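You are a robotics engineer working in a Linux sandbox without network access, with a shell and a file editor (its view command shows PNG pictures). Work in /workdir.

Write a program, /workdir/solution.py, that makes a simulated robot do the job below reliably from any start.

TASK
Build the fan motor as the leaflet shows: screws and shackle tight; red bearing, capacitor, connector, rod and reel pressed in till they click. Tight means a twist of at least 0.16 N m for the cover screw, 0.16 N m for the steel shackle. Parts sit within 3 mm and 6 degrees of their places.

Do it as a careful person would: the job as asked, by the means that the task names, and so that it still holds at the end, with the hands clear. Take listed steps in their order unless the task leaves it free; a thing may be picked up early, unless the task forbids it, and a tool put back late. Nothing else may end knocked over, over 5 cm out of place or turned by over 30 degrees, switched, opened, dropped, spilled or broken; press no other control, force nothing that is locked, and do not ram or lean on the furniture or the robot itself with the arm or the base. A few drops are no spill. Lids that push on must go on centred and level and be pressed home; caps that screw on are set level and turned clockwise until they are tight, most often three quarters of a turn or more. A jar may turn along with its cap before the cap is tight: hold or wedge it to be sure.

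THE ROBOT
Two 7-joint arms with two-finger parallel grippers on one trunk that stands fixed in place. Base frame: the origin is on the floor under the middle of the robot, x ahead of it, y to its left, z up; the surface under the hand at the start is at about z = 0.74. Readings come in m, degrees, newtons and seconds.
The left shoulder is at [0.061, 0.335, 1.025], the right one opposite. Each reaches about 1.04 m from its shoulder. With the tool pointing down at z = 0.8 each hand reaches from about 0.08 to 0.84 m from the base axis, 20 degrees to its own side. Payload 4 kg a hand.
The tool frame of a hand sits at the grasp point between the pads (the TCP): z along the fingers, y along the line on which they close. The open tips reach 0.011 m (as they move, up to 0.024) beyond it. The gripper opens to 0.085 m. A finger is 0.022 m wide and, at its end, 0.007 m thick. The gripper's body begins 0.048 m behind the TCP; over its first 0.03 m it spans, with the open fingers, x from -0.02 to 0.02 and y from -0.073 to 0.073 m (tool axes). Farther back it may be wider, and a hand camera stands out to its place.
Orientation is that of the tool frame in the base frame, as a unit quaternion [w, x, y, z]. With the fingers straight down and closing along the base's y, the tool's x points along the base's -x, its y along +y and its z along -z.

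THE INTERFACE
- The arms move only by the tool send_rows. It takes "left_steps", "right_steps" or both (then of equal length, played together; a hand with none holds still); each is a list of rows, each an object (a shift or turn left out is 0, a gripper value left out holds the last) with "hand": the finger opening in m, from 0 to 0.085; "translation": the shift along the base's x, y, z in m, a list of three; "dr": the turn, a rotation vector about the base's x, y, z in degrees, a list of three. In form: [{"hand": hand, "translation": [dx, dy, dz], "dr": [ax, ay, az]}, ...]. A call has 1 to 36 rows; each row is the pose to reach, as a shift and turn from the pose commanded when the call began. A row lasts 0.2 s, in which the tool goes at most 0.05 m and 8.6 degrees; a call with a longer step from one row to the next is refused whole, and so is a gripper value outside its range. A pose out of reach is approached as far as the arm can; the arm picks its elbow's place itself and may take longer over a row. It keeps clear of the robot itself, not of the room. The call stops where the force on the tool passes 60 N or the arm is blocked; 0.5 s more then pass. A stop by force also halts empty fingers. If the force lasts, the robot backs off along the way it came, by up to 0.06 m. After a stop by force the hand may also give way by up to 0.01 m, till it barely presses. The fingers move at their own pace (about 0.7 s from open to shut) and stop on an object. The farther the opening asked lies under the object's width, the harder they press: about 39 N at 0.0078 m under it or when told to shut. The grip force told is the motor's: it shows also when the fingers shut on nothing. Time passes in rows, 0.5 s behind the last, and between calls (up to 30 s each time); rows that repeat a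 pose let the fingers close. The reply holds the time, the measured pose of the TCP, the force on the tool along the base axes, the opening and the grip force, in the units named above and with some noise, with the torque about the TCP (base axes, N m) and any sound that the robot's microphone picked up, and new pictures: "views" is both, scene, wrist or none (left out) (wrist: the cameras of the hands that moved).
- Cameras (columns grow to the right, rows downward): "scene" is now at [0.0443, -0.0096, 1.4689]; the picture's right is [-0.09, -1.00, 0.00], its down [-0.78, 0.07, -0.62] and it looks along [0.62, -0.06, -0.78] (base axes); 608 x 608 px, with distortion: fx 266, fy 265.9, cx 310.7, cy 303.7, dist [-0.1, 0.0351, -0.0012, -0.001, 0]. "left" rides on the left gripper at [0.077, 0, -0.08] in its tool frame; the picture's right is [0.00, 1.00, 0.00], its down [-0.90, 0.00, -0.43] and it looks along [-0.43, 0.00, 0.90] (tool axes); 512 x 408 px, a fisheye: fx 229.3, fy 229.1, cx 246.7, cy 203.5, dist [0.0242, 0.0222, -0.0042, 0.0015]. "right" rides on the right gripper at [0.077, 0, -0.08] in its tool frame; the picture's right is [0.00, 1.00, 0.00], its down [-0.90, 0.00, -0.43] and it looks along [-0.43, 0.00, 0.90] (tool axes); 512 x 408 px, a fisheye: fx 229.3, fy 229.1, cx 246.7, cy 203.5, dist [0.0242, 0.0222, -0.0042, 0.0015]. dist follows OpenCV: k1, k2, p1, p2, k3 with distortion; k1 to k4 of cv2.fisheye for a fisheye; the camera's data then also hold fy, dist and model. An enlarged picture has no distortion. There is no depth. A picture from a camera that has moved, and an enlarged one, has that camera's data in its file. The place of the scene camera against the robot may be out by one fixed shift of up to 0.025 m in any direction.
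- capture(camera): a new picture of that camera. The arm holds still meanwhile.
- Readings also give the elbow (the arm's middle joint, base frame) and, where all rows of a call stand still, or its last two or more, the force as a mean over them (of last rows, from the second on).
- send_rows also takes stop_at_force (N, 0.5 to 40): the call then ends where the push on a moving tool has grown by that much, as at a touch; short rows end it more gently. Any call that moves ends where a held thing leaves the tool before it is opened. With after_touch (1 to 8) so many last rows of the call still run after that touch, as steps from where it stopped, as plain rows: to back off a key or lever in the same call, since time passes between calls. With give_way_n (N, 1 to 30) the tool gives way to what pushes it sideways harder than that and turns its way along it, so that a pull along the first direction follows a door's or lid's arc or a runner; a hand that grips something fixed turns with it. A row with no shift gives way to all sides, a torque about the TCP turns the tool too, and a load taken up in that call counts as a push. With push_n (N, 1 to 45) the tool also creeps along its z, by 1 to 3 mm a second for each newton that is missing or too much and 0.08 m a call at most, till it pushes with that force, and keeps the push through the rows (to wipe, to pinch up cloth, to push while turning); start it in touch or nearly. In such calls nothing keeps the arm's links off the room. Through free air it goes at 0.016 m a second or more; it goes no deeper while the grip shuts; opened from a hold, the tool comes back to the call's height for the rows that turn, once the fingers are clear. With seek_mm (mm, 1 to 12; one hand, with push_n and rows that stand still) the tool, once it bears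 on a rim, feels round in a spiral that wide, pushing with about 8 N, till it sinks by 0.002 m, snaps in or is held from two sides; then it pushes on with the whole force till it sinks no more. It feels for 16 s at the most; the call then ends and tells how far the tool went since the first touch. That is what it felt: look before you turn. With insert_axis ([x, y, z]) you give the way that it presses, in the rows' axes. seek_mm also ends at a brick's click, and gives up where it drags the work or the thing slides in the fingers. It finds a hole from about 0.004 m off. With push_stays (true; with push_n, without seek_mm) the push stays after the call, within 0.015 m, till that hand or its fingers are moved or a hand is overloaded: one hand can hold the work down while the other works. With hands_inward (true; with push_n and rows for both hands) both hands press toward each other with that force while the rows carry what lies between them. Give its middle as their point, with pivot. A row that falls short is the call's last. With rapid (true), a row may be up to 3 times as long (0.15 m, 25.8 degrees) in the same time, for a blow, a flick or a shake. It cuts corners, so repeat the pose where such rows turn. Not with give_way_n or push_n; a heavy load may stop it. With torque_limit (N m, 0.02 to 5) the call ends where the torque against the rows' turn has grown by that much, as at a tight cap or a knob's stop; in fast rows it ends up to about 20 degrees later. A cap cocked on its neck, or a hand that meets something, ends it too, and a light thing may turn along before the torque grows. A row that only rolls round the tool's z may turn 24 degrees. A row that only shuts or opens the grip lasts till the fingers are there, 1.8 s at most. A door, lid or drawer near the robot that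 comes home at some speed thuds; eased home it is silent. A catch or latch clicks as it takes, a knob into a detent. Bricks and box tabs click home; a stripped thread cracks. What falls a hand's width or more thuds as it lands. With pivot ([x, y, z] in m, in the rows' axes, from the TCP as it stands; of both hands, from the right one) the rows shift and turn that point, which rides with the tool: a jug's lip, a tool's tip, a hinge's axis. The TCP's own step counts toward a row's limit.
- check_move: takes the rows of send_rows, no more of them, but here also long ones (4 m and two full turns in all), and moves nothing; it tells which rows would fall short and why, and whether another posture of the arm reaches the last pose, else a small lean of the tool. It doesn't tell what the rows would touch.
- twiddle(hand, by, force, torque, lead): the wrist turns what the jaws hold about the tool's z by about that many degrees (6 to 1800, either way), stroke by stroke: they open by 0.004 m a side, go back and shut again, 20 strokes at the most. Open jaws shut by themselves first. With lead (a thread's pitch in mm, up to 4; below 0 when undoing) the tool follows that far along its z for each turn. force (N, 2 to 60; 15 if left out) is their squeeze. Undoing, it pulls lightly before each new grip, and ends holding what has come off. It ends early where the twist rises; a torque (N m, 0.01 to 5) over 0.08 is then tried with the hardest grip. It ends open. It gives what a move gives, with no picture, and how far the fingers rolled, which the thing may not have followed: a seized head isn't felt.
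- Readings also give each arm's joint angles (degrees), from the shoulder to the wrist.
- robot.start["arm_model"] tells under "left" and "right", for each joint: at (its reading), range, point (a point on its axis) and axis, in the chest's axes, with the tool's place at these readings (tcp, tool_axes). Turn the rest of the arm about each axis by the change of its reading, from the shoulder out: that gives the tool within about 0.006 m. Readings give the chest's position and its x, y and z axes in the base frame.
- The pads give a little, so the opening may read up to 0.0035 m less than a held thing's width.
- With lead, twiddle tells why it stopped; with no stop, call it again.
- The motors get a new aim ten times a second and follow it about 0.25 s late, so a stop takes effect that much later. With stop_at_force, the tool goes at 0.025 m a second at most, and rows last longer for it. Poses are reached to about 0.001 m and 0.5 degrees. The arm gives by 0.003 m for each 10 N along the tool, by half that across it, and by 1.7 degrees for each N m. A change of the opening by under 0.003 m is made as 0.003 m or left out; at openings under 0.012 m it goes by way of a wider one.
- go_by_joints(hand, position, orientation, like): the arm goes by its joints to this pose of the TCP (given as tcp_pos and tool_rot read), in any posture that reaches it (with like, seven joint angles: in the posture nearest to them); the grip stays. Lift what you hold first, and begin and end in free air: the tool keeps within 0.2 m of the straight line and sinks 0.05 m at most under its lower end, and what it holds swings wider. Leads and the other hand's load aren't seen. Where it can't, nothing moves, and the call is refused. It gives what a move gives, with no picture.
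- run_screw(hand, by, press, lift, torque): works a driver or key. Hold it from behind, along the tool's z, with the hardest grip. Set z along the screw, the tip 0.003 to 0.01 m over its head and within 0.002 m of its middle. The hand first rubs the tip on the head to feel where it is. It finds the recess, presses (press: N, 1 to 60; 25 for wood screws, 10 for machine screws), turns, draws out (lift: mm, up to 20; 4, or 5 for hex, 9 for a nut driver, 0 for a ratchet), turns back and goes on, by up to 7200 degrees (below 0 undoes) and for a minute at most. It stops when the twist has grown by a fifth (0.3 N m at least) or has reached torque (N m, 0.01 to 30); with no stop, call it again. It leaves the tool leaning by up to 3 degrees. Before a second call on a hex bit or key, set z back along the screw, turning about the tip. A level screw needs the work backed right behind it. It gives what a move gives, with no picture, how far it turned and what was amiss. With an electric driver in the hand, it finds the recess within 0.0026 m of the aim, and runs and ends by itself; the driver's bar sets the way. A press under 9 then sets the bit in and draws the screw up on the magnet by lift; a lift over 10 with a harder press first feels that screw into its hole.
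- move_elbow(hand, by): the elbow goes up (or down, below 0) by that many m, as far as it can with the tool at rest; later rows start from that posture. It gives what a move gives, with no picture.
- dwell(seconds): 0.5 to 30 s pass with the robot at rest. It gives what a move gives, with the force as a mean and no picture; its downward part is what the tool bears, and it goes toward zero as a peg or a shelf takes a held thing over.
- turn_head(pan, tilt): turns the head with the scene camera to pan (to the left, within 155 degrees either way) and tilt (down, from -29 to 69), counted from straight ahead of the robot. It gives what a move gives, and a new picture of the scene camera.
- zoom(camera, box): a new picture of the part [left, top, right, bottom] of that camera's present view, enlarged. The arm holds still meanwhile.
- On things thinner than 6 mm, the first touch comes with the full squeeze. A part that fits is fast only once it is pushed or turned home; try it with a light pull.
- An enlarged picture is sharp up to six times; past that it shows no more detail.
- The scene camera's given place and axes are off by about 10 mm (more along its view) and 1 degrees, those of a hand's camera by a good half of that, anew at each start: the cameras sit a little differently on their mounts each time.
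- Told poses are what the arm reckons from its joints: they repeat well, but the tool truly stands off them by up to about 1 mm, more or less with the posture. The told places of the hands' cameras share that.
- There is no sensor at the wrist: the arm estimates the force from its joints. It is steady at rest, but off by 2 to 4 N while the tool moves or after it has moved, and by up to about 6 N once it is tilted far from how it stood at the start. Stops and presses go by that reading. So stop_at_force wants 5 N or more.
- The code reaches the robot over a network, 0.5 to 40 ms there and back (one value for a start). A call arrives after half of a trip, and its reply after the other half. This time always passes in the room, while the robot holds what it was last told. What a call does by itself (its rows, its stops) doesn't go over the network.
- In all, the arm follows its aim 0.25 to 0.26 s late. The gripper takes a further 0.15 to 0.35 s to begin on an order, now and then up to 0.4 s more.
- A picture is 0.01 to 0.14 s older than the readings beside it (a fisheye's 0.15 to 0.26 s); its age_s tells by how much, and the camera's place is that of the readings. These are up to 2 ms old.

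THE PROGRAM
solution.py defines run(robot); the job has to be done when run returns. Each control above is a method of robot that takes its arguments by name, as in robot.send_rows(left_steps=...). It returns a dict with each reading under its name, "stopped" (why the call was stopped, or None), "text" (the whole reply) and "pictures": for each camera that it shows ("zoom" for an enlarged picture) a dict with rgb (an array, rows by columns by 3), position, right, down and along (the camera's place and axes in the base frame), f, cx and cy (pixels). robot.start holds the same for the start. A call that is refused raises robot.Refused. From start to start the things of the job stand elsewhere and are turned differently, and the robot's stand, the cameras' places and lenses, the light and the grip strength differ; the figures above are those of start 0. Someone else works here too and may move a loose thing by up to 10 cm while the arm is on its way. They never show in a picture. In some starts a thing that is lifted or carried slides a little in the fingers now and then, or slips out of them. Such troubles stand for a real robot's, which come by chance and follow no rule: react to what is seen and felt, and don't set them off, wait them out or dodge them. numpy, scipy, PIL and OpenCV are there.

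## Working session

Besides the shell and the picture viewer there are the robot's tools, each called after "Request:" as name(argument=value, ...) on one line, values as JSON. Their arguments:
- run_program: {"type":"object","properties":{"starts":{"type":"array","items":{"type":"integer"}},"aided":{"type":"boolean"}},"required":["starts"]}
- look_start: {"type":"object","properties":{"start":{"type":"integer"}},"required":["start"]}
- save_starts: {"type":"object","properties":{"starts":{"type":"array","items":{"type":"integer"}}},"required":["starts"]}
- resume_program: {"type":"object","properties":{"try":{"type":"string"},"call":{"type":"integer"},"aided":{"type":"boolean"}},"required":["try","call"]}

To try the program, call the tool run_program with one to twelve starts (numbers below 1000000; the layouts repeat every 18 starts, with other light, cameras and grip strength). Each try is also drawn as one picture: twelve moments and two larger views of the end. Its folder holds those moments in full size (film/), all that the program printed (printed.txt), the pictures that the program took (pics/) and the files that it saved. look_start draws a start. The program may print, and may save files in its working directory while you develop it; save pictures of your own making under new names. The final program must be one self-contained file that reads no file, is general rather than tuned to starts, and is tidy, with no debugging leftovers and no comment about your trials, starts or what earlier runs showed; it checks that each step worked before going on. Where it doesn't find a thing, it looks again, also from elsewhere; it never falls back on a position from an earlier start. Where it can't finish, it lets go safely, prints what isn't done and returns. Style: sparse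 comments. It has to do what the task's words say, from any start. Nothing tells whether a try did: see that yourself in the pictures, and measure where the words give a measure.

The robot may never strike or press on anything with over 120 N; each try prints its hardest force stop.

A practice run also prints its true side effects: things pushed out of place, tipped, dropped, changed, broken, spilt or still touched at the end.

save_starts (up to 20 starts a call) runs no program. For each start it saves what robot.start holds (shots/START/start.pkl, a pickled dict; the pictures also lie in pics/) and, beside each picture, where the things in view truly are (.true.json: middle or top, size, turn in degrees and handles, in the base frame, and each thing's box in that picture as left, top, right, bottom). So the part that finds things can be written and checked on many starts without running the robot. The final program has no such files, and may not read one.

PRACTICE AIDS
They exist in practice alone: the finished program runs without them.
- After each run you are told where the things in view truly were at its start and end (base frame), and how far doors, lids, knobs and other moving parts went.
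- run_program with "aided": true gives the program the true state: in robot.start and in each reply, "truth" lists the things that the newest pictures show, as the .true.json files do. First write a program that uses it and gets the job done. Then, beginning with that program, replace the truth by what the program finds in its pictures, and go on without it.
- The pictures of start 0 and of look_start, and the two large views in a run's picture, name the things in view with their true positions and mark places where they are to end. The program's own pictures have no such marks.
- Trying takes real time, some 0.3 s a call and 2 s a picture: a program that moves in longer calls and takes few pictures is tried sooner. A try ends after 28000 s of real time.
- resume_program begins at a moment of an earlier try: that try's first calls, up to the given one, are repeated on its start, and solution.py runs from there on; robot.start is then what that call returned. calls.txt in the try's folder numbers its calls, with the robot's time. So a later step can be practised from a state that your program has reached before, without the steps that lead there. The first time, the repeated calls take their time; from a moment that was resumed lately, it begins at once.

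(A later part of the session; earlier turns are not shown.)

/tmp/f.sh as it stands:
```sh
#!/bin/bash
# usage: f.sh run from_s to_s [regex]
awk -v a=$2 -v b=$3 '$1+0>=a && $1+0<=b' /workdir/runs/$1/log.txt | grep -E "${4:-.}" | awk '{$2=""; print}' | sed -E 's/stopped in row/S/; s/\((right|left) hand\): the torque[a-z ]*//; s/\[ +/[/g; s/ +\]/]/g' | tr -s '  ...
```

```bash
cd /workdir; for r in 84 85; do echo "## $r"; awk '/== .*tightening/{p=1} p' runs/041_start$r/log.txt | grep -E "==|stroke|driven|on head|motor|TROUBLE" | sed -E 's/stopped in row/S/; s/\((right|left) hand\): the torque[a-z ]*//; s/\[ +/[/g; s/ +\]/]/g; s/ c[0-9]+ k[0-9]+//' | tr -s ' ' | cut -c1-120 | awk '/None/ && !/T t/ {next} {print}' | grep -vE "stroke.* (26[0-9]|27[0-9])\.[0-9]+ .*None" | head -75; done
```

```text
## 84
1221s == tightening the screws
1296s motor [2.1 1.7 -0.] -0.22 1.20
1306s on head [-0.1 1. -1.8] -1.80 130.60 [0.7 0.4 0.2]
1454s stroke [1.1 1.4 -7.8] -7.80 0.49 181.56 [0.6 0.8 -0.4] -0.02 -27.40 S 23 T t0 y178.0 z773
1465s stroke [1.7 2.1 -3.7] -3.70 -0.44 64.84 [-0.9 0.3 0.3] 0.13 77.30 S 18 T t0 y123.0 z773
1469s stroke [0.7 0.1 -0.8] -0.80 62.84 71.23 [-0.5 0.7 0.3] -0.12 71.30 S 3 T t0 y123.0 z773
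1473s stroke [2.2 2. -3.] -2.99 69.23 78.70 [-0.3 1.4 -0.2] -0.04 64.20 S 4 T t0 y114.0 z773
1475s driven 3 -7.80
1482s motor [-2.1 0.5 0.] 1.31 0.63
1492s on head [-0.3 1.4 -1.7] -1.70 122.90 [-0.5 0.5 2.1]
1561s driven 0 -3.49
1570s motor [0.7 0.7 0.] -0.54 0.64
1583s on head [-1.1 0.6 -4.2] -5.20 124.50 [0.9 1. 1.]
1662s stroke [0.3 0.2 -7.1] -8.11 0.21 219.99 [-1.7 2.3 -0.8] 0.03 -72.40 S 28 T t0 y-119.0 z773
1670s stroke [0.7 0.4 -7.2] -8.21 37.99 42.82 [0. 0.7 -1.8] 0.07 87.20 S 3 T t0 y-122.0 z773
1674s stroke [0.4 0.3 -6.8] -7.80 40.82 47.23 [0.1 1.3 -0.1] 0.17 82.90 S 4 T t0 y-127.0 z773
1676s driven 3 -8.21
1684s motor [0.3 -1.3 0.] -0.62 1.31
1692s on head [-0. 1.2 -1.8] -1.82 128.30 [1. 1.5 0.9]
1844s stroke [0. 1.8 -8.] -8.03 0.22 239.81 [0.2 1.9 -1.] -0.06 -85.30 S 30 T t0 y-41.0 z773
1858s stroke [1.4 2.6 -8.1] -8.12 57.81 165.56 [0.5 1.3 -1.4] 0.27 -19.80 S 28 T t0 y-55.0 z773
1870s stroke [2.7 3.8 -8.1] -8.11 73.56 168.93 [-0.8 2.3 0.3] -0.15 -22.90 S 26 T t0 y-60.0 z773
1871s driven 2 -8.12
1878s motor [-0.2 0. -0.] -1.92 1.30
1890s on head [-0.1 1.4 -2.] -7.02 128.90 [3. 1.1 2.7]
1897s stroke [0.8 1.8 -3.] -8.01 0 87.00 [2.6 1.4 -0.2] -0.06 48.60 S 12 T t0 y-75.0 z773
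1904s stroke [2.2 0.8 -0.2] -5.22 -5.00 12.88 [0.1 1.7 -1.] 0.10 117.50 S 6 T t0 y-75.0 z773
1913s stroke [1.7 2.6 -3.4] -8.41 10.88 91.95 [2.4 2.5 -1.5] -0.03 42.80 S 22 T t0 y-79.0 z773
1924s stroke [-1.7 -1.5 -4.5] -9.52 -0.05 123.66 [-0.2 2. 5.4] 0.09 13.60 None T t0 y-79.0 z773
1938s driven 0 -9.52
1949s motor [-0.1 -1.3 0.] -3.04 1.29
1960s on head [-0.4 -0.9 0.1] -4.85 129.10 [1.1 0. -0.7]
1966s stroke [1. 3.2 -3.] -8.05 0 11.03 [0.4 2.3 -0.4] 0.09 119.10 S 3 T t0 y-90.0 z773
1978s stroke [-1.9 -0.5 -4.2] -9.16 9.03 133.12 [-1. -1. 8.2] -0.05 4.60 None T t0 y-90.0 z773
1991s driven 0 -9.16
2002s motor [0.4 -0.8 0.] -2.44 1.24
2014s on head [-0.1 0.9 -1.9] -6.89 128.20 [0.9 0.9 2.3]
2022s stroke [1.5 1.6 -3.1] -8.09 0 27.62 [1.4 1.3 -0.3] -0.10 104.30 S 5 T t0 y-97.0 z773
2032s stroke [1.7 1.9 -3.3] -8.28 25.62 122.89 [2. 3.1 -1.6] 0.05 14.40 S 26 T t0 y-99.0 z773
2043s stroke [0.8 -3.8 -4.4] -9.37 30.89 155.12 [2.3 -0.5 7.4] -0.02 -18.70 None T t0 y-99.0 z773
2054s driven 0 -9.37
2054s == laying the screwdriver back
2095s == laying the screwdriver back
2106s == fitting the screw 3
2116s == tightening the screws
2191s motor [-0. 0.3 -0.] -2.04 1.30
2205s on head [-1.2 -0.4 -5.4] -5.41 129.30 [0.8 1. 0.8]
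2216s stroke [0.7 3.5 -8.2] -8.21 0 125.46 [1.3 1. -0.6] -0.08 14.20 S 17 T t0 y-110.0 z773
2227s stroke [-1.1 1.9 -9.] -9.02 33.46 157.69 [0. 2. 7.] 0.05 -15.70 None T t0 y-110.0 z773
2238s driven 0 -9.02
2248s motor [-1.1 1. 0.] -2.77 1.24
2258s on head [-0.2 1.7 -1.8] -6.75 127.10 [-0.4 2.1 3.6]
2265s stroke [1.9 2.8 -2.7] -7.74 0 39.92 [0. 2.4 -1.3] 0.22 91.60 S 6 T t0 y-113.0 z773
2276s stroke [1. 0.2 -4.2] -9.16 37.92 161.51 [1.2 2.2 4.9] 0.08 -24.70 None T t0 y-114.0 z773
2303s driven 0 -9.16
2312s motor [0.1 -0.4 -0.] -2.19 1.22
2321s on head [-0.5 1. -0.9] -5.91 129.30 [0.8 2.5 0.2]
2332s stroke [1. 1.9 -2.1] -7.11 0 46.80 [0.3 2.4 0.7] 0.12 88.50 S 8 T t0 y-117.0 z773
2342s stroke [2.8 3.4 -2.4] -7.40 44.80 140.98 [-0.2 2.9 -1.5] -0.11 -4.90 S 26 T t0 y-119.0 z773
2353s stroke [-1.4 -1.7 -3.3] -8.30 48.98 173.09 [1.3 -0.6 7.1] 0.13 -38.20 None T t0 y-120.0 z773
2368s driven 0 -8.30
2378s motor [0.2 0.4 0.] -3.38 1.17
2390s on head [0.6 1. -2.] -6.95 129.80 [0.6 2.5 3.8]
2397s stroke [2.4 4.3 -2.9] -7.94 0 56.62 [0.8 0.6 -0.3] 0.08 81.60 S 9 T t0 y-127.0 z773
2398s driven 0 -6.95
2398s == laying the screwdriver back
2442s == laying the screwdriver back
2454s == fitting the screw 3
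2462s == tightening the screws
2532s motor [0.2 -1.4 0.] -3.49 1.27
2547s on head [0.5 0.6 -5.6] -5.56 131.50 [1.8 2. 0.1]
2558s stroke [3.4 5.5 -7.8] -7.83 0 66.60 [2.6 1.6 -0.2] -0.06 72.80 S 10 T t0 y-134.0 z773
2559s driven 0 -5.56
2566s motor [0.3 0.1 0.] -2.95 1.26
2576s on head [0.5 -0.1 -2.1] -5.17 125.00 [0.1 0.5 4.]
## 85
770s == tightening the screws
840s motor [-1.8 0.3 -0.] -0.23 1.23
855s on head [0.7 0.7 -1.6] -1.62 130.90 [-1.2 0.6 2.2]
916s driven 0 -3.32
926s motor [1.9 -0.2 -0.] 0.32 1.08
939s on head [1.5 1.3 6.1] 5.32 123.70 [0.4 0.7 1.3]
1013s driven 0 3.32
1022s motor [2.3 -1.2 0.] -0.77 1.20
1032s on head [0.5 1. -4.8] -4.76 125.30 [-1.9 0.2 1.7]
1059s stroke [-0.3 -0.1 -8.4] -8.36 0.33 150.05 [-0.4 0.1 0.2] 0.01 -11.30 S 19 T t0 y59.0 z773
1074s stroke [3.5 -3.6 -9.7] -9.74 58.05 181.93 [0.3 -3.7 8.6] -0.06 -40.60 None T t0 y58.0 z773
1075s driven 1 -8.36
1081s motor [-2.7 2. -0.] -0.64 1.20
1092s on head [-0.1 0.9 -1.6] -6.64 126.50 [-2.1 0. 4.5]
1099s stroke [0.3 1.4 -2.4] -7.44 0 75.13 [-1.4 0.9 -0.3] -0.02 59.30 S 10 T t0 y31.0 z773
1108s stroke [1.9 2.4 -2.7] -7.74 73.13 167.86 [-0.2 1.3 -0.3] -0.10 -30.50 S 26 T t0 y26.0 z773
1120s stroke [-0.2 -4.5 -3.8] -8.81 75.86 199.92 [-2. -2.3 8.2] -0.02 -59.20 None T t0 y26.0 z773
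1153s stroke [1.3 2.6 -3.1] -8.13 0.59 263.63 [-1.4 0.2 2.] -0.11 -112.40 S 33 T t0 y18.0 z773
1168s stroke [1. 4.6 -3.1] -8.13 -8.37 90.86 [-0.3 0.2 0.1] -0.03 45.20 S 27 T t0 y14.0 z773
1169s driven 1 -9.11
1176s motor [3.3 -3.6 -0.] -3.27 1.02
1184s on head [-0.7 -1.4 0.2] 0.24 126.40 [-2. 0.1 0.1]
1193s stroke [-2.3 0.8 -0.2] -0.15 0 120.57 [-0.9 -0.3 1.5] 0.00 16.50 S 16 T t0 y-170.0 z778
1204s stroke [-0.3 -2.5 -6.1] -6.15 28.57 152.91 [-1.4 -3.4 2.4] -0.09 -14.70 None T t0 y-170.0 z778
1206s driven 1 -0.15
1211s motor [-0.4 -0.1 -0.] 0.03 1.02
1220s on head [-0.2 -0.5 0.4] 0.42 127.60 [-1.8 -0.2 1.2]
1250s driven 0 -0.37
1262s motor [0.3 1.2 -0.] 0.34 1.06
1276s on head [-0.4 -0.3 -0.5] -0.47 130.50 [-2.6 -0.2 0.4]
1309s driven 0 -1.66
1320s motor [-0.3 -1. -0.] 0.52 1.04
1332s on head [-0.2 0.8 -1.1] -1.10 126.90 [-1.1 0.2 0.2]
1361s driven 0 -1.99
1373s motor [-0.8 1.7 0.] 1.27 0.55
1386s on head [0.2 1.2 -1.5] -1.47 131.70 [-1.4 0.2 0.7]
1479s driven 0 -4.77
1488s motor [0.8 0.5 -0.] -0.12 0.55
1499s on head [0.1 0.7 -3.1] -5.40 132.20 [-1.3 -1. 1.1]
1563s stroke [-0.4 -0.1 -5.2] -7.50 0.35 259.28 [0.1 0.3 2.4] -0.02 -115.00 S 33 T t0 y-157.0 z773
1576s stroke [1.5 0.2 -5.2] -7.50 77.28 176.69 [-1.4 -0.4 0.9] -0.08 -33.60 S 27 T t0 y-163.0 z773
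1584s stroke [-0.7 1.4 -5.2] -7.50 -5.31 0.54 [-1.4 -0.7 0.3] -0.18 132.70 S 3 T t0 y-167.0 z773
1586s driven 3 -7.50
1586s == laying the screwdriver back
1632s == laying the screwdriver back
1645s == fitting the screw 1
1654s == fitting the screw 2
1660s == tightening the screws
1727s motor [-2.3 0.8 -0.] -0.62 1.21
1741s on head [0.5 -0. -7.2] -7.16 127.40 [-3.4 0. 5.3]
1753s stroke [1.7 3.3 -8.1] -8.06 0 84.65 [-1.1 0.9 0.] -0.01 52.20 S 12 T t0 y5.0 z773
1764s stroke [-1.7 0. -9.2] -9.16 -7.35 116.68 [-3.1 -1. 9.5] -0.07 23.70 None T t0 y4.0 z773
1781s driven 0 -9.16
1790s motor [-0.4 -0.8 -0.] -3.81 1.10
1802s on head [0.2 1.1 -2.3] -7.29 123.80 [-0.2 1.2 3.1]
1814s stroke [1.7 3. -3.3] -8.29 0 87.90 [-0.8 0. 0.1] 0.00 45.40 S 13 T t0 y-2.0 z773
1826s stroke [1.8 2.6 -2.4] -7.39 -4.10 119.79 [0.1 1. 9.6] -0.08 16.50 None T t0 y-2.0 z773
1838s driven 0 -8.29
1849s motor [0.1 0.4 -0.] -2.12 1.12
1864s on head [0.9 1. 2.4] -2.61 128.60 [-0.7 0. 0.6]
1886s driven 0 -2.61
1897s motor [0.5 0.4 -0.] -0.61 1.00
1910s on head [-0.8 1.1 4.2] 4.10 130.90 [-1.7 1.2 1.3]
1920s stroke [2.4 1.2 6.2] 6.10 0 6.90 [-2.8 -1.1 0.8] 0.00 124.30 S 3 T t0 y-3.0 z773
1924s stroke [0.7 0.9 6.] 5.84 4.90 15.17 [-2.2 0.3 1.2] 0.21 116.40 S 4 T t0 y-3.0 z773
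1929s stroke [1.5 1.9 6.4] 6.31 13.17 32.38 [-3. 0.1 1.2] 0.21 102.30 S 6 T t0 y-3.0 z773
1931s driven 3 4.10
1940s motor [1.3 -1.7 -0.] -0.16 1.10
1952s on head [-1.7 1.5 -2.7] -2.72 129.10 [-2. -0.7 1.]
1986s driven 0 -4.12
1998s motor [0.1 -0. -0.] 0.65 1.00
2013s on head [-1.2 1.7 -2.5] -4.15 135.00 [-1.5 -0.7 0.8]
2059s driven 0 -6.15
2071s motor [-0.2 0. -0.] 0.53 1.01
2085s on head [0.6 1.7 -2.2] -5.81 130.60 [-0.9 -1.6 0.5]
```

```bash
cd /workdir; W=150 /tmp/f.sh 041_start84 1476 1665 "stroke|driven|on head|sounded|tip|host|heard" | sed -E 's/ None//'; echo; W=150 /tmp/f.sh 041_start85 830 1060 "stroke|driven|on head|sounded|tip|host|heard|taken|handover" | sed -E 's/ None//'
```

```text
1480s k183 sounded [-0. 0. 4.1] [-0.1 1.6 0.4]
1480s k183 tip [-0.2 0.5 182.]
1482s k185 host screw 2 [-0.1 0.5 -0.] 0.74 0.56
1492s k186 on head [-0.3 1.4 -1.7] -1.70 122.90 [-0.5 0.5 2.1]
1504s k186 stroke [-0.8 1.1 -3.5] -3.49 0 272.16 [-0.7 0. 6.8] 0.00 -121.30 T t0 y-179.0 z777
1520s k186 stroke [-1. 0.2 0.1] 0.10 0.16 272.00 [-1.7 0.1 14.9] 0.10 -121.20 T t0 y-89.0 z777
1536s k186 stroke [0.9 0.7 2.6] 2.60 0.00 272.00 [-0.6 -0.6 16.6] -0.04 -120.10 T t0 y0.0 z776
1552s k186 stroke [0.8 0.5 2.] 2.00 0.00 272.16 [-1.6 -1.3 17.9] -0.08 -120.10 T t0 y89.0 z776
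1561s k186 driven 0 -3.49
1568s k186 sounded [-0. 0. 4.3] [-0.9 0.4 0.9]
1569s k186 tip [-2.4 0. 186.3]
1570s k188 host screw 2 [-0.7 0.2 0.] 0.20 0.65
1583s k189 on head [-1.1 0.6 -4.2] -5.20 124.50 [0.9 1. 1.]
1597s k189 stroke [-0.7 0.1 -4.8] -5.81 0 272.54 [-0.1 1.5 11.4] -0.07 -120.60 T t0 y-179.0 z775
1613s k189 stroke [-0.7 -0. -5.5] -6.50 0.54 272.38 [-0.2 -1.1 8.1] -0.06 -120.00 T t0 y-89.0 z774
1631s k189 stroke [-0. 0.5 -6.2] -7.21 0.38 272.54 [-0.4 1.6 7.8] 0.12 -120.30 T t0 y0.0 z774
1647s k189 stroke [0.2 0.9 -6.6] -7.61 0.54 272.21 [-0.2 1.2 7.2] 0.21 -119.20 T t0 y90.0 z773
1662s k189 stroke [0.3 0.2 -7.1] -8.11 0.21 219.99 [-1.7 2.3 -0.8] 0.03 -72.40 S 28 T t0 y-119.0 z773

838s k124 sounded [-0. -0. -0.4] [-1.3 -0.6 1.]
838s k124 tip [1.8 3.7 179.3]
840s k126 host screw 1 [1.2 -0.5 -0.] -0.10 0.36
855s k127 on head [0.7 0.7 -1.6] -1.62 130.90 [-1.2 0.6 2.2]
866s k127 stroke [0.1 0.6 -3.3] -3.32 0 272.70 [-1.9 -1.3 12.] -0.10 -110.90 T t0 y20.0 z777
882s k127 stroke [1.1 1.2 -1.] -1.02 0.70 272.46 [-1.7 -1.4 17.] -0.04 -111.00 T t0 y108.0 z777
898s k127 stroke [1.9 1.4 -1.7] -1.72 0.46 272.38 [-2. -0.9 16.5] -0.08 -109.50 T t0 y-162.0 z776
914s k127 stroke [3. 2.5 -8.7] -8.70 0.38 272.62 [0.2 2.2 2.3] -0.01 -108.80 T t0 y3.0 z776
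916s k127 driven 0 -3.32
924s k127 sounded [-0.1 -0.2 -10.3] [-1. -0.1 0.3]
925s k127 tip [-2.6 -2.2 169.]
926s k129 host screw 1 [-0.1 0.4 -0.] 0.22 0.39
939s k130 on head [1.5 1.3 6.1] 5.32 123.70 [0.4 0.7 1.3]
955s k130 stroke [0.1 0.7 5.2] 4.42 0 272.23 [-2.6 -0.8 13.8] -0.08 -119.90 T t0 y104.0 z775
971s k130 stroke [0.5 1.2 4.6] 3.81 0.23 272.14 [-1.5 0.2 8.6] -0.21 -119.50 T t0 y-162.0 z775
988s k130 stroke [-2.3 -1.2 4.1] 3.32 0.14 271.98 [-2.9 -1.3 9.8] 0.04 -118.60 T t0 y16.0 z774
1004s k130 stroke [1.1 1.4 6.4] 5.62 -0.02 272.15 [-1.5 0.7 14.6] -0.09 -117.30 T t0 y105.0 z774
1013s k130 driven 0 3.32
1019s k130 sounded [-0.1 -0.1 10.2] [-1.3 0. 0.1]
1020s k130 tip [-6.5 -0.3 179.1]
1022s k132 host screw 1 [-0.2 1.6 -0.] -0.55 0.18
1032s k133 on head [0.5 1. -4.8] -4.76 125.30 [-1.9 0.2 1.7]
1044s k133 stroke [-2.6 -1.8 -7.9] -7.95 0 272.33 [-2.6 -0.8 7.6] 0.00 -119.50 T t0 y-168.0 z773
1059s k133 stroke [-0.3 -0.1 -8.4] -8.36 0.33 150.05 [-0.4 0.1 0.2] 0.01 -11.30 S 19 T t0 y59.0 z773
```

```bash
cd /workdir; wc src/*.py; cat src/j_job.py
```

```text
   219    997   8439 src/a_geom.py
   116   1053   7421 src/b_parts.py
   252   1809  14355 src/c_vision.py
   251   1435  12287 src/d_arm.py
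   105    583   5100 src/e_bench.py
   244   1885  15252 src/f_find.py
   286   1966  15996 src/g_plan.py
   237   1394  13098 src/h_look.py
   229   1458  12560 src/i_hands.py
   478   2992  26063 src/j_job.py
  2417  15572 130571 total
# ---------------------------------------------------------------- the job

# Seats are poses on the host. Entries are heights over the seat at which a part meets a narrow fit; it may be let
# go as high as drop, and a part that clicks in stands as high as proud before that.
Step = namedtuple("Step", "name host seats entries drop proud", defaults=(0, 0))
SCREW_TRAVEL, SHACKLE_TRAVEL, SHACKLE_TURNS = 5, 5, 3
LOWER_STEPS = [
    Step("red bearing", "base", [Pose(4 * Z)], (5,), drop=3.2, proud=3),
    Step("ring", "base", [Pose(22 * Z)], (7,), drop=6),
    Step("stator", "base", [Pose(5.5 * Z)], (16, 8.5)),
    Step("spacer", "stator", [Pose(34.4 * Z)], (60,)),
    Step("blue bearing", "stator", [Pose(42.4 * Z)], (52,)),
    Step("cover", "base", [Pose(29 * Z)], (10, 1)),
    *(Step(name, "cover", EARS, (7,), drop=0.5) for name in SCREWS),
]
UPPER_STEPS = [
    Step("bracket", "stator", [Pose(53.5 * Z)], (41,)),
    *(Step(name, "bracket", [Pose((0, POCKETS[name], 9.3))], (4,), proud=2) for name in ("connector", "capacitor")),
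    Step("rod", "stator", [Pose(73 * Z)], (21.5,), proud=5),
    Step("canopy", "rod", [Pose(-14.5 * Z)], (97,), drop=26),
    Step("shackle", "rod", [Pose(125.5 * Z)], (13,), proud=SHACKLE_TRAVEL),
    Step("reel", "shackle", [Pose((-18, 0, 39.5), ON_SIDE)], (28,), proud=3),
]
STEPS = {step.name: step for step in LOWER_STEPS + UPPER_STEPS}
CLICKING = [name for name, step in STEPS.items() if step.proud and name != "shackle"]
TIGHT = 0.3  # the growth of the torque at which a stroke ends, in newton metres


def misfit(name, pose, seat):
    """How far a part is from a seat, in shares of what may pass."""
    shift = pose(SHAPES[name].middle) - seat(SHAPES[name].middle)
    tilt = min(angle(pose.R[:, 2], way * seat.R[:, 2]) for way in ((1, -1) if name == "reel" else (1,)))
    count = len(SYMMETRIES[name])
    spin = abs(wrap(pose.yaw - seat.yaw, 360 / count)) if count < 24 and name != "shackle" else 0
    limits = {"cover": (3.8, 2, 4, 1.5, 0.9), "ring": (3.2, 2.2, 4, 3.5, 5), **dict.fromkeys(SCREWS, (3, 1.7, 8, 15, 5))}
    limits = limits.get(name, (4, 2.5, 4, 9 if SHAPES[name].radius < 25 else 5, 5))
    return max(np.divide((norm(flat(shift)), shift[2], -shift[2], tilt, spin), limits))


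class Job(Hands):
    def __init__(self, robot):
        super().__init__(robot)
        self.presses = Counter()
        self.untight, self.driver_rest, self.driver_grasp = list(SCREWS), None, None

    def seats(self, step):
        seats = [self.places[step.host] @ seat for seat in step.seats]
        return [seat for seat in seats if step.name not in SCREWS
                or all(norm(seat.p - self.places[name].p) > 20 for name in SCREWS if name in self.mounted)]

    def attempt(self, what, action, tries):
        """Repeats an action till it reports that it is done, emptying the hands after each mishap."""
        for _ in range(tries):
            checkpoint(self, what)  #dev
            try:
                if action():
                    return
            except Trouble as trouble:
                print(f"{what}: {trouble}")
                log("TROUBLE", what, trouble)  #dev
                self.clear_hands()
        raise Trouble(f"{what} did not succeed")

    def clear_hands(self, keep_driver=True):
        for arm in sorted(self.arms, key=lambda arm: arm.load is not None):
            for _ in range(2):
                with contextlib.suppress(Trouble):
                    self.recover(arm, keep_driver)
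                    if self.other(arm).load:
                        self.park(arm)
                    break

    def mount(self, step):
        """Takes a part one move nearer to its seat; True once it is seen to sit there."""
        name = step.name
        if self.holder():
            raise Trouble("a hand is not empty")
        if len(self.failed[name]) % 4 == 3:
            self.places.pop(name, None)
        self.locate(name, self.seats(step), step.host)
        arm, pose = self.arm_for(self.places[name](SHAPES[name].middle)), self.places[name]
        seat = min(self.seats(step), key=lambda seat: misfit(name, pose, seat))
        log("misfit", name, misfit(name, pose, seat), pose.p - seat.p, pose.tilt, pose.yaw - seat.yaw, name in self.home)  #dev
        in_place = misfit(name, pose - step.proud / 2 * Z, seat) <= (1.3 if name == "shackle" else 1)
        felt_home = name in self.home and misfit(name, pose, seat) <= (2.2 if name in CLICKING else 1.5)
        if felt_home or in_place and not step.proud:
            self.places[name] = Pose(seat.p, turn(Z, pose.yaw)) if name in ("cover", "bracket", "shackle") else seat
            self.mounted.append(name)
            return True
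        self.home.discard(name)
        clicks = self.clicks()
        if not in_place or name == "shackle":
            handicaps = [0.6 * (other is not arm) for other in self.arms]
            plan = self.plan_move(name, self.seats(step), step.drop, step.entries[0], handicaps)
            log("plan", plan.name, plan.arm.side, plan.final, plan.width, plan.grasp.p, (plan.start @ plan.grasp).R[:, 2], *([(plan.target @ plan.grasp).R[:, 2], plan.target.p] if plan.target else ["ROUGH"]))  #dev
            arm = plan.arm
            self.pick(plan)
            if not plan.final:
                self.relay(plan)
                return False
            if not in_place:
                self.lift(arm)
                clicks = self.clicks()
                seat = self.insert(arm, step, self.places[step.host].inv() @ plan.target)
            if name == "shackle":
                self.screw_on_shackle(arm)
                self.home.add(name)
                return False
            self.release(arm, seat)
        if step.proud and self.clicks() == clicks:
            self.press(arm, name, seat)
            self.presses[name] += 1
        if self.clicks() > clicks:
            self.home.add(name)
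        elif self.presses[name] > 3:
            print(f"The {name} was pressed four times, but no click was heard.")
            self.home.add(name)
        return False

    def clicks(self):
        return sum(arm.clicks for arm in self.arms)

    def insert(self, arm, step, on_host):
        """Lowers the load into a seat on its host, and returns that seat."""
        shape = SHAPES[step.name]
        large = shape.radius > 55 and step.name != "rod"
        for _ in range(3):
            seat, ground = self.places[step.host] @ on_host, self.bench.relief()
            tool = seat @ arm.load.pose.inv()
            aside = -0.9 * shape.high[1] * large * flat(tool.R[:, 0])
            over = 18 + max(step.entries[0], *(-ground.widened(6).gap(seat(shape.skin) + shift) for shift in (aside, 0)))
            self.travel(arm, tool + aside + over * Z)
            self.measure_motor(arm)
            if step.host != "cover" and (step.host != "base" or not large):
                middle = (self.places[step.host] @ on_host)(shape.middle)
                self.measure(arm, step.host, np.r_[middle[:2], self.bench.relief().widened(6).at(middle)], 32)
            self.gauge(arm)
            if (self.lower_screw(arm, on_host) if step.name in SCREWS
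                    else self.lower(arm, step, self.places[step.host] @ on_host @ arm.load.pose.inv(), over)):
                return self.places[step.host] @ on_host
            arm.move(arm.aim.at_height(tool.p[2] + over), step=15)
        raise Trouble(f"the {step.name} does not go into its place")

    def lower(self, arm, step, tool, over):
        hand_down = -clearance(self.bench.relief(FLANKED.get(step.name)), tool.R, tool.p, arm.load.width, 0.5)[0]
        if hand_down > step.drop + 1.5:
            raise Trouble(f"the fingers are in the way of the {step.name}")
        end, enough = max(hand_down - 0.5, -3), max(hand_down * (step.drop > 1), step.proud, 0) + 1.8
        arm.move(tool + over * Z, step=15)
        if all(arm.feel(tool + (step.entries[0] + 6) * Z, force) > 3 for force in (10, 13)):
            return False
        for entry, below in zip(step.entries, step.entries[1:] + (None,)):
            arm.settle(tool + (entry + 3) * Z)
            log("  settled", arm.pose.p - tool.p, rotvec(arm.pose.R @ tool.R.T), *told(self, step.name, arm.pose @ arm.load.pose, step.host))  #dev
            height, limit = (end, enough) if below is None else (below + 3, below + 4.5)
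            for force, seek in ((7, 0), (11, 0), (0, 3), (11, 0), (0, 2), (11, 0)):
                if force:
                    arm.feel(arm.aim.at_height(tool.p[2] + height), force)
                else:
                    reply = arm.send([arm.aim] * 4, push_n=12, seek_mm=seek, insert_axis=[0, 0, -1])
                    log("  seek", reply["text"].split("\n")[0], reply["stopped"])  #dev
                log("  lowered", force, arm.pose.p - tool.p, height, limit, arm.read("wrist_force"))  #dev
                if not self.holds(arm):
                    raise Trouble(f"the {step.name} has left the fingers")
                if arm.pose.p[2] - tool.p[2] < limit:
                    break
            else:
                return False
        if step.name in CLICKING and hand_down < -1:
            touching = arm.aim
            self.push_home(arm, step.name, 27)
            log("  pushed", arm.pose.p - tool.p, arm.read("wrist_force"), arm.clicks)  #dev
            arm.move(touching.at_height(arm.pose.p[2] - 1), step=3)
        return True

    def push_home(self, arm, name, force):
        """The bracket tilts under a push on one of its pockets, and the part clicks in only if it leans along."""
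        clicks = arm.clicks
        arm.push(force)
        if name in POCKETS and arm.clicks <= clicks:
            bracket = self.places["bracket"]
            outward = unit(flat(bracket(POCKETS[name] * Y) - bracket.p))
            arm.rock(bracket.p + 12 * outward, outward)

    def sound_ear(self, arm, on_cover, along):
        """Touches an ear beside its hole with the screw's foot, which tells how far that is from the camera."""
        seat, load = self.places["cover"] @ on_cover + 6 * along, arm.load
        arm.move(seat @ load.pose.inv() + 22 * Z, seat @ load.pose.inv() + 12 * Z, step=15)
        arm.feel(seat @ load.pose.inv() + 2 * Z)
        high, ray = arm.pose(load.pose.p)[2] - seat.p[2] - 7, load.pose.p - arm.camera.p
        log("  sounded", high, arm.read("wrist_force"), *told(self, load.name, arm.pose @ load.pose))  #dev
        arm.move(arm.aim + 5 * Z)
        held = load.pose - ray * np.clip(high, -3.5, 3.5) * (abs(high) < 4.3) / min(arm.pose.R[2] @ ray, -0.4 * norm(ray))
        arm.load = load._replace(pose=held, pictured=held)

    def lower_screw(self, arm, on_cover):
        name, ground, cover = arm.load.name, self.bench.relief(), self.places["cover"]
        out = unit(flat(cover(on_cover.p) - cover.p))
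        along, skewed = np.cross(Z, out), EAR_RADIUS * np.radians(wrap(self.places["base"].yaw - cover.yaw, 120))

        def hand_down(seat):
            tool = cover @ seat @ arm.load.pose.inv()
            return -clearance(ground, tool.R, tool.p, arm.load.width, 2)[0] if arm.strain(tool.R, tool.p) < 9 else np.inf

        spun = [(on_cover @ Pose(R=turn(Z, a)), abs(a) / 45) for a in spread(*range(10, 91, 10))]
        on_cover = min(spun, key=lambda option: max(hand_down(option[0]), 0.7) + option[1])[0]
        enough = max(hand_down(on_cover), 1.4) + 0.5
        if enough > 5:
            raise Trouble("the fingers are in the way of the screw")
        self.sound_ear(arm, on_cover, along)
        arm.settle(cover @ on_cover @ arm.load.pose.inv() + 15 * Z)
        self.gauge(arm)
        self.measure(arm, "cover", cover(on_cover.p) + 7 * Z, 14)
        tool = self.places["cover"] @ on_cover @ arm.load.pose.inv()
        arm.settle(tool + 9.5 * Z, lift=0.5)
        hops = [a * along + b * out for a in spread(0.9, 1.8) for b in spread(0.8)]
        for hop in hops[:1] + sorted(hops[1:], key=lambda hop: norm(hop - skewed * along))[:9]:
            if hop.any():
                arm.move(arm.aim.at_height(tool.p[2] + 4.7), tool + hop + 4.7 * Z, tool + hop + 4.3 * Z)
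            for force in (7, 11):
                arm.feel(arm.aim.at_height(tool.p[2] - 1.5), force)
                height = arm.pose.p[2] - tool.p[2]
                log("  hop", hop @ along, hop @ out, skewed, arm.pose.p - tool.p, enough, arm.read("wrist_force"))  #dev
                if height < enough:
                    self.home |= {name} if height < 1.9 else set()
                    return True
            if height > 5.5:
                break
        return False

    def press(self, arm, name, seat):
        """Presses a part home with the shut fingers."""
        top = np.r_[seat(SHAPES[name].middle)[:2], seat(SHAPES[name].corners)[:, 2].max()]
        ground, clicks = self.bench.relief(name), self.clicks()
        tools = [Pose(top + finger_tip(0) * Z, tool_turn(tool_yaw(arm.aim.R) + a)) for a in spread(*range(15, 181, 15))]
        tool = next((q for q in tools if clearance(ground, q.R, q.p, 0, 0, slack=2)[0] > 2 and arm.reaches([q])), None)
        if tool is None:
            raise Trouble(f"the fingers cannot press the {name}")
        self.travel(arm, tool + 14 * Z, 0)
        arm.settle(tool + 9 * Z)
        arm.feel(tool - 3 * Z)
        log("  on top", arm.pose.p - tool.p)  #dev
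        for force in (25, 42):
            self.push_home(arm, name, force)
            log("  pressed", arm.pose.p - tool.p, arm.read("wrist_force"), self.clicks() - clicks)  #dev
            if self.clicks() > clicks:
                break
        arm.move(tool, tool + 45 * Z, step=20)
        arm.grip(50)

    # ------------------------------------------------------------ the shackle

    def hold_rod(self, arm):
        """Takes the rod from the side, below the other hand, so that it cannot turn."""
        rod = self.places["rod"]
        turns = [tool_turn(-arm.sign * a, turn(Z, -arm.sign * a) @ unit((1, 0, -dip))) for a in range(30, 121, 15) for dip in (0.2, 0.35)]
        tools = sorted((Pose(rod(93 * Z) - 10 * R[:, 2], R) for R in turns), key=lambda q: arm.strain(q.R, q.p) - q.R[2, 2])
        for tool in tools:
            back = tool.R[:, 2]
            if arm.reaches([Pose(tool.p - 170 * back, arm.park.R).at_height(1060), tool - 170 * back, tool]):
                break
        else:
            raise Trouble("the other hand does not reach the rod")
        arm.move(Pose(tool.p - 170 * back, arm.park.R).at_height(1060), tool - 170 * back, tool - 70 * back, width=50)
        view = self.sight(arm, "rod", rod(100 * Z), 40)
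        tool += refine([view], SHAPES["rod"], rod, 4, (1e3, 1e3, 1e3, 0.1, 0.1, 1e3)).p - rod.p
        arm.move(tool, step=20)
        arm.settle(tool)
        arm.grip(0)
        log("  rod held", arm.width, arm.read("wrist_force"), back, arm.read("joint angles"))  #dev

    def wind_shackle(self, arm):
        """Turns the shackle clockwise, with a new grip after each stroke, till the torque stops it three times at one angle."""
        start = arm.pose @ arm.load.pose
        axis, width, stops, total = start.p, arm.load.width, 0, 0
        for _ in range(30):
            by, pace, roll = (44, 4, arm.roll) if stops else (np.clip(arm.roll + 125, 8, 270), 8, arm.roll)
            rows = [arm.aim.turned(turn(Z, -a), axis) - (0.8 + 1.75 * a / 360) * Z for a in np.linspace(0, by, int(by / pace) + 2)]
            stopped = arm.send(rows + rows[-1:], torque_limit=0.9 * TIGHT)["stopped"]
            log("  stroke", by, roll - arm.roll, total, (arm.pose @ arm.load.pose).p - start.p, stopped and stopped[:40], arm.read("wrist_force"), arm.read("torque")[2], arm.roll, *told(self, "shackle", arm.pose @ arm.load.pose))  #dev
            total += roll - arm.roll
            stops = 1 + stops * (roll - arm.roll < 20) if "torque" in (stopped or "") else 0
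            if stops == 3 or stops and total > SHACKLE_TURNS * 360 + 200:
                return
            held = arm.pose + flat(axis - arm.pose(arm.load.pose.p))
            arm.send([held], 56)
            if arm.roll < -55:
                arm.send([held.turned(turn(Z, a), axis) for a in np.linspace(7.5, 180, 24)])
            arm.grip(0)
            if not width - 3.6 < arm.width < width + 3:
                raise Trouble("the shackle has left the stud")
        raise Trouble("the shackle does not get tight")

    def screw_on_shackle(self, arm):
        holder = self.other(arm)
        try:
            self.hold_rod(holder)
            self.wind_shackle(arm)
        finally:
            if not holder.parked:
                holder.grip(50)
                holder.move(holder.aim - 170 * holder.aim.R[:, 2])
                holder.move(Pose(holder.aim.p, holder.park.R).at_height(1060), holder.park)
            self.release(arm)

    # ------------------------------------------------------------ the screws

    def hand_over(self, giver, toward, grasp=None):
        """Passes the screwdriver to the other hand, which takes it with this grasp or else from behind."""
        taker, shape, axis = self.other(giver), SHAPES["driver"], unit((0, toward, 1))
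        R = tool_turn(90 * toward, axis * (1, 1, -1)) @ GRASPS["driver"].R[0].T
        planned = Pose(self.bench.board((-40, -170 * toward, 230)) - 124 * axis, R)
        grasp = grasp or Pose(180 * Z, R.T @ tool_turn(180, -axis))
        self.travel(giver, planned @ giver.load.pose.inv())
        driver, R = giver.pose @ giver.load.pose, R @ grasp.R
        tool = planned @ grasp + driver(grasp.p[2] * Z) - planned(grasp.p[2] * Z)
        for back, reach in ((130, 0), (55, 5), (15, 2)):
            taker.move(tool - back * R[:, 2], width=56)
            if not reach:
                continue
            view = taker.view(driver(140 * Z), 60).around(driver(140 * Z), 120, [giver.pose(hand_triangles(giver.width))])
            found = refine([view], shape, driver, reach, (0.3, 0.3, 1e3, 0.1, 0.1, 3), driver.R, 9)
            log("  handover", found(grasp.p) - driver(grasp.p), support([view], shape, found))  #dev
            keep("handover", view, [("driver", found)], before=driver)  #dev
            tool += found(grasp.p[2] * Z) - driver(grasp.p[2] * Z)
            driver = found
        taker.settle(tool)
        taker.grip(0)
        log("  taken", taker.width, taker.read("wrist_force"), giver.read("wrist_force"))  #dev
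        if not 22 < taker.width < 36 or not self.holds(giver):
            raise Trouble("the other hand missed the screwdriver")
        giver.grip(56)
        held = taker.pose.inv() @ driver
        giver.load, taker.load = None, Load("driver", taker.width, held, held)
        giver.move(giver.aim - 110 * giver.aim.R[:, 2])
        giver.move(Pose(giver.aim.p, tool_turn(tool_yaw(giver.aim.R))) + 60 * giver.sign * Y, giver.park)
        return taker

    def aim_driver(self, arm, name):
        """Finds the driver's tip, by a touch on the cover and by sight, and returns the middle of the screw's head."""
        cover = self.places["cover"]
        head = self.places[name](SHAPES[name].high[2] * Z)
        R = tool_turn(bearing_of(head - arm.shoulder) + 180)
        plain = cover.p + 46 * turn(Z, 15) @ unit(flat(head - cover.p)) + 24.2 * Z
        self.travel(arm, arm.eased(Pose(plain + 16 * Z - R @ arm.load.pose.p, R), plain + 16 * Z))
        if not self.holds(arm) or arm.feel(arm.aim - 32 * Z) < 1:
            raise Trouble("the screwdriver is not where it was in the fingers")
        held = arm.load.pose @ Pose((plain[2] - arm.pose(arm.load.pose.p)[2]) * Z)
        log("  sounded", held.p - arm.load.pose.p, arm.read("wrist_force"))  #dev
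        arm.move(arm.aim + 7 * Z)
        view = arm.view(arm.pose(held(8 * Z)), 26)
        held = arm.pose.inv() @ fit_driver(view, arm.pose @ held, arm.pose.p)
        arm.load = arm.load._replace(pose=held, pictured=held)
        log("  tip", held.p)  #dev
        keep("tip", view, [("driver", arm.pose @ held)])  #dev
        arm.move(arm.eased(Pose(head + 24 * Z - R @ held.p, R), head + 24 * Z))
        self.measure_motor(arm)
        self.measure(arm, name, self.places[name](14 * Z), 20)
        return self.places[name](SHAPES[name].high[2] * Z)

    def drive(self, arm, name):
        """Turns a screw in till the torque stops it three times at one angle; False if the bit needs setting in anew."""
        head = self.aim_driver(arm, name)
        tip, upright = arm.load.pose.p, swing(arm.load.pose.R[:, 2], -Z)
        first = tool_yaw(arm.pose.R) + 136 - arm.roll
        level = self.places["cover"].p[2] + EARS[0].p[2] + SHAPES[name].high[2]

        def at(turned, z):
            R, point = tool_turn(first - turned) @ upright, np.r_[head[:2], z]
            return arm.eased(Pose(point - R @ tip, R), point)

        arm.move(at(0, level + 8))
        arm.settle(at(0, head[2] + 3))
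        arm.feel(at(0, level - 9), 6)
        depths, marks, start, stops = [arm.pose(tip)[2]], [], 0, 0
        log("  on head", arm.pose(tip) - head, depths[0] - level, arm.roll, arm.read("wrist_force"))  #dev
        arm.move(arm.aim + 4 * Z)
        arm.settle(at(0, depths[0] + 3), lift=0.5)
        for _ in range(30):
            if stops == 3 or not stops and len(marks) > 3 and marks[-1] > marks[-4] - 0.6:
                break
            z = min(depths) - (5.5 if depths[1:] else 7)
            arm.send([at(start, z + above) for above in (5, 2.5, 0, 0)])
            stroke = start + np.arange(4, 125, 4) if stops else np.linspace(start, 272.4, int((272.4 - start) / 8.4) + 2)[1:]
            stopped = arm.send([at(a, z - 0.002 * (a - start)) for a in stroke], torque_limit=TIGHT)["stopped"]
            turned, reached = wrap(first - tool_yaw(arm.pose.R @ upright.T) - 135) + 135, arm.pose(tip)
            log("  stroke", arm.pose(tip) - head, arm.pose(tip)[2] - level, start, turned, arm.read("wrist_force"), arm.read("torque")[2], arm.roll, stopped and stopped[:60], *told(self, name, self.places[name])[-1:])  #dev
            if reached[2] < max(z + 1, level - 9.7) or norm(flat(reached - head)) > 4.5 or not self.holds(arm):
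                break
            depths.append(reached[2])
            if turned - start > 140:
                marks.append(reached[2])
            stops = 1 + stops * ((turned - start + 4) % 90 < 30) if "torque" in (stopped or "") else 0
            start, above = (turned + 8) % 90 - 10, reached[2] + 6
            back = np.linspace(turned - 1, start, int((turned - start) / 8.4) + 2)
            arm.send([at(turned - 1, above - 3)] + [at(a, above) for a in back])
        arm.move(arm.aim + 25 * Z, step=15)
        sunk = np.clip(level - min(depths) - 2.5, 0, SCREW_TRAVEL)
        self.places[name] = self.places[name].at_height(level - SHAPES[name].high[2] - sunk)
        log("  driven", stops, min(depths) - level)  #dev
        return stops == 3 and sunk > SCREW_TRAVEL - 1.7

    def take_driver(self):
        """Picks the screwdriver up from the side, with a hand whose fellow reaches all the screws."""
        self.locate("driver")
        rest = self.driver_rest or levelled("driver", self.places["driver"])
        hovering = np.array([self.places["cover"](ear.p) + 200 * Z for ear in EARS])
        handicaps = [30 * (self.other(arm).posture(DOWN, hovering).distance.max() > 745) for arm in self.arms]
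        plan = self.plan_move("driver", [rest], 0, 0, handicaps)
        log("plan driver", plan.arm.side, plan.final, handicaps, (plan.start @ plan.grasp).R[:, 2])  #dev
        self.pick(plan)
        self.driver_rest, self.driver_grasp = rest, plan.grasp
        if not plan.final:
            self.relay(plan)
            raise Trouble("the screwdriver needs another grip")
        self.lift(plan.arm)
        return plan.arm

    def holder(self):
        return next((arm for arm in self.arms if arm.load), None)

    def drive_screws(self):
        arm = self.holder() or self.take_driver()
        if not arm.holds_from_behind:
            arm = self.hand_over(arm, -arm.sign)
        for name in list(self.untight):
            if any(self.drive(arm, name) for _ in range(4)):
                self.untight.remove(name)
        return True

    def stow_driver(self):
        """Takes the screwdriver one move nearer to where it lay; True once it is seen there."""
        arm, rest = self.holder(), self.driver_rest
        if arm is None:
            self.locate("driver")
            pose, middle = self.places["driver"], SHAPES["driver"].middle
            if norm(pose(middle) - rest(middle)) < 25 and angle(pose.R[:, 2], rest.R[:, 2]) < 14:
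                return True
            arm = self.take_driver()
        if arm.holds_from_behind:
            arm = self.hand_over(arm, arm.sign, self.driver_grasp)
        self.put_down(arm, rest)
        return False

    def fit(self, steps):
        for step in steps:
            if step.name not in self.mounted:
                self.attempt(f"fitting the {step.name}", lambda: self.mount(step), 14)

    def build(self):
        self.begin()
        for _ in range(3):
            self.fit(LOWER_STEPS)
            try:
                self.attempt("tightening the screws", self.drive_screws, 5)
            finally:
                if self.driver_rest:
                    self.attempt("laying the screwdriver back", self.stow_driver, 7)
            if not self.untight:
                return self.fit(UPPER_STEPS)
            self.mounted = [name for name in self.mounted if name not in self.untight]
            self.home -= set(self.untight)
        raise Trouble("the screws do not get tight")


def run(robot):
    job = Job(robot)
    try:
        job.build()
        print("The fan motor is built.")
    except Trouble as trouble:
        missing = [name for name in STEPS if name not in job.mounted]
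        print(f"Giving up: {trouble}. Not fitted: {', '.join(missing)}. Not tight: {', '.join(job.untight) or 'nothing'}.")
    if job.bench:
        job.clear_hands(keep_driver=False)
        for arm in job.arms:
            with contextlib.suppress(Trouble):
                job.park(arm)
```

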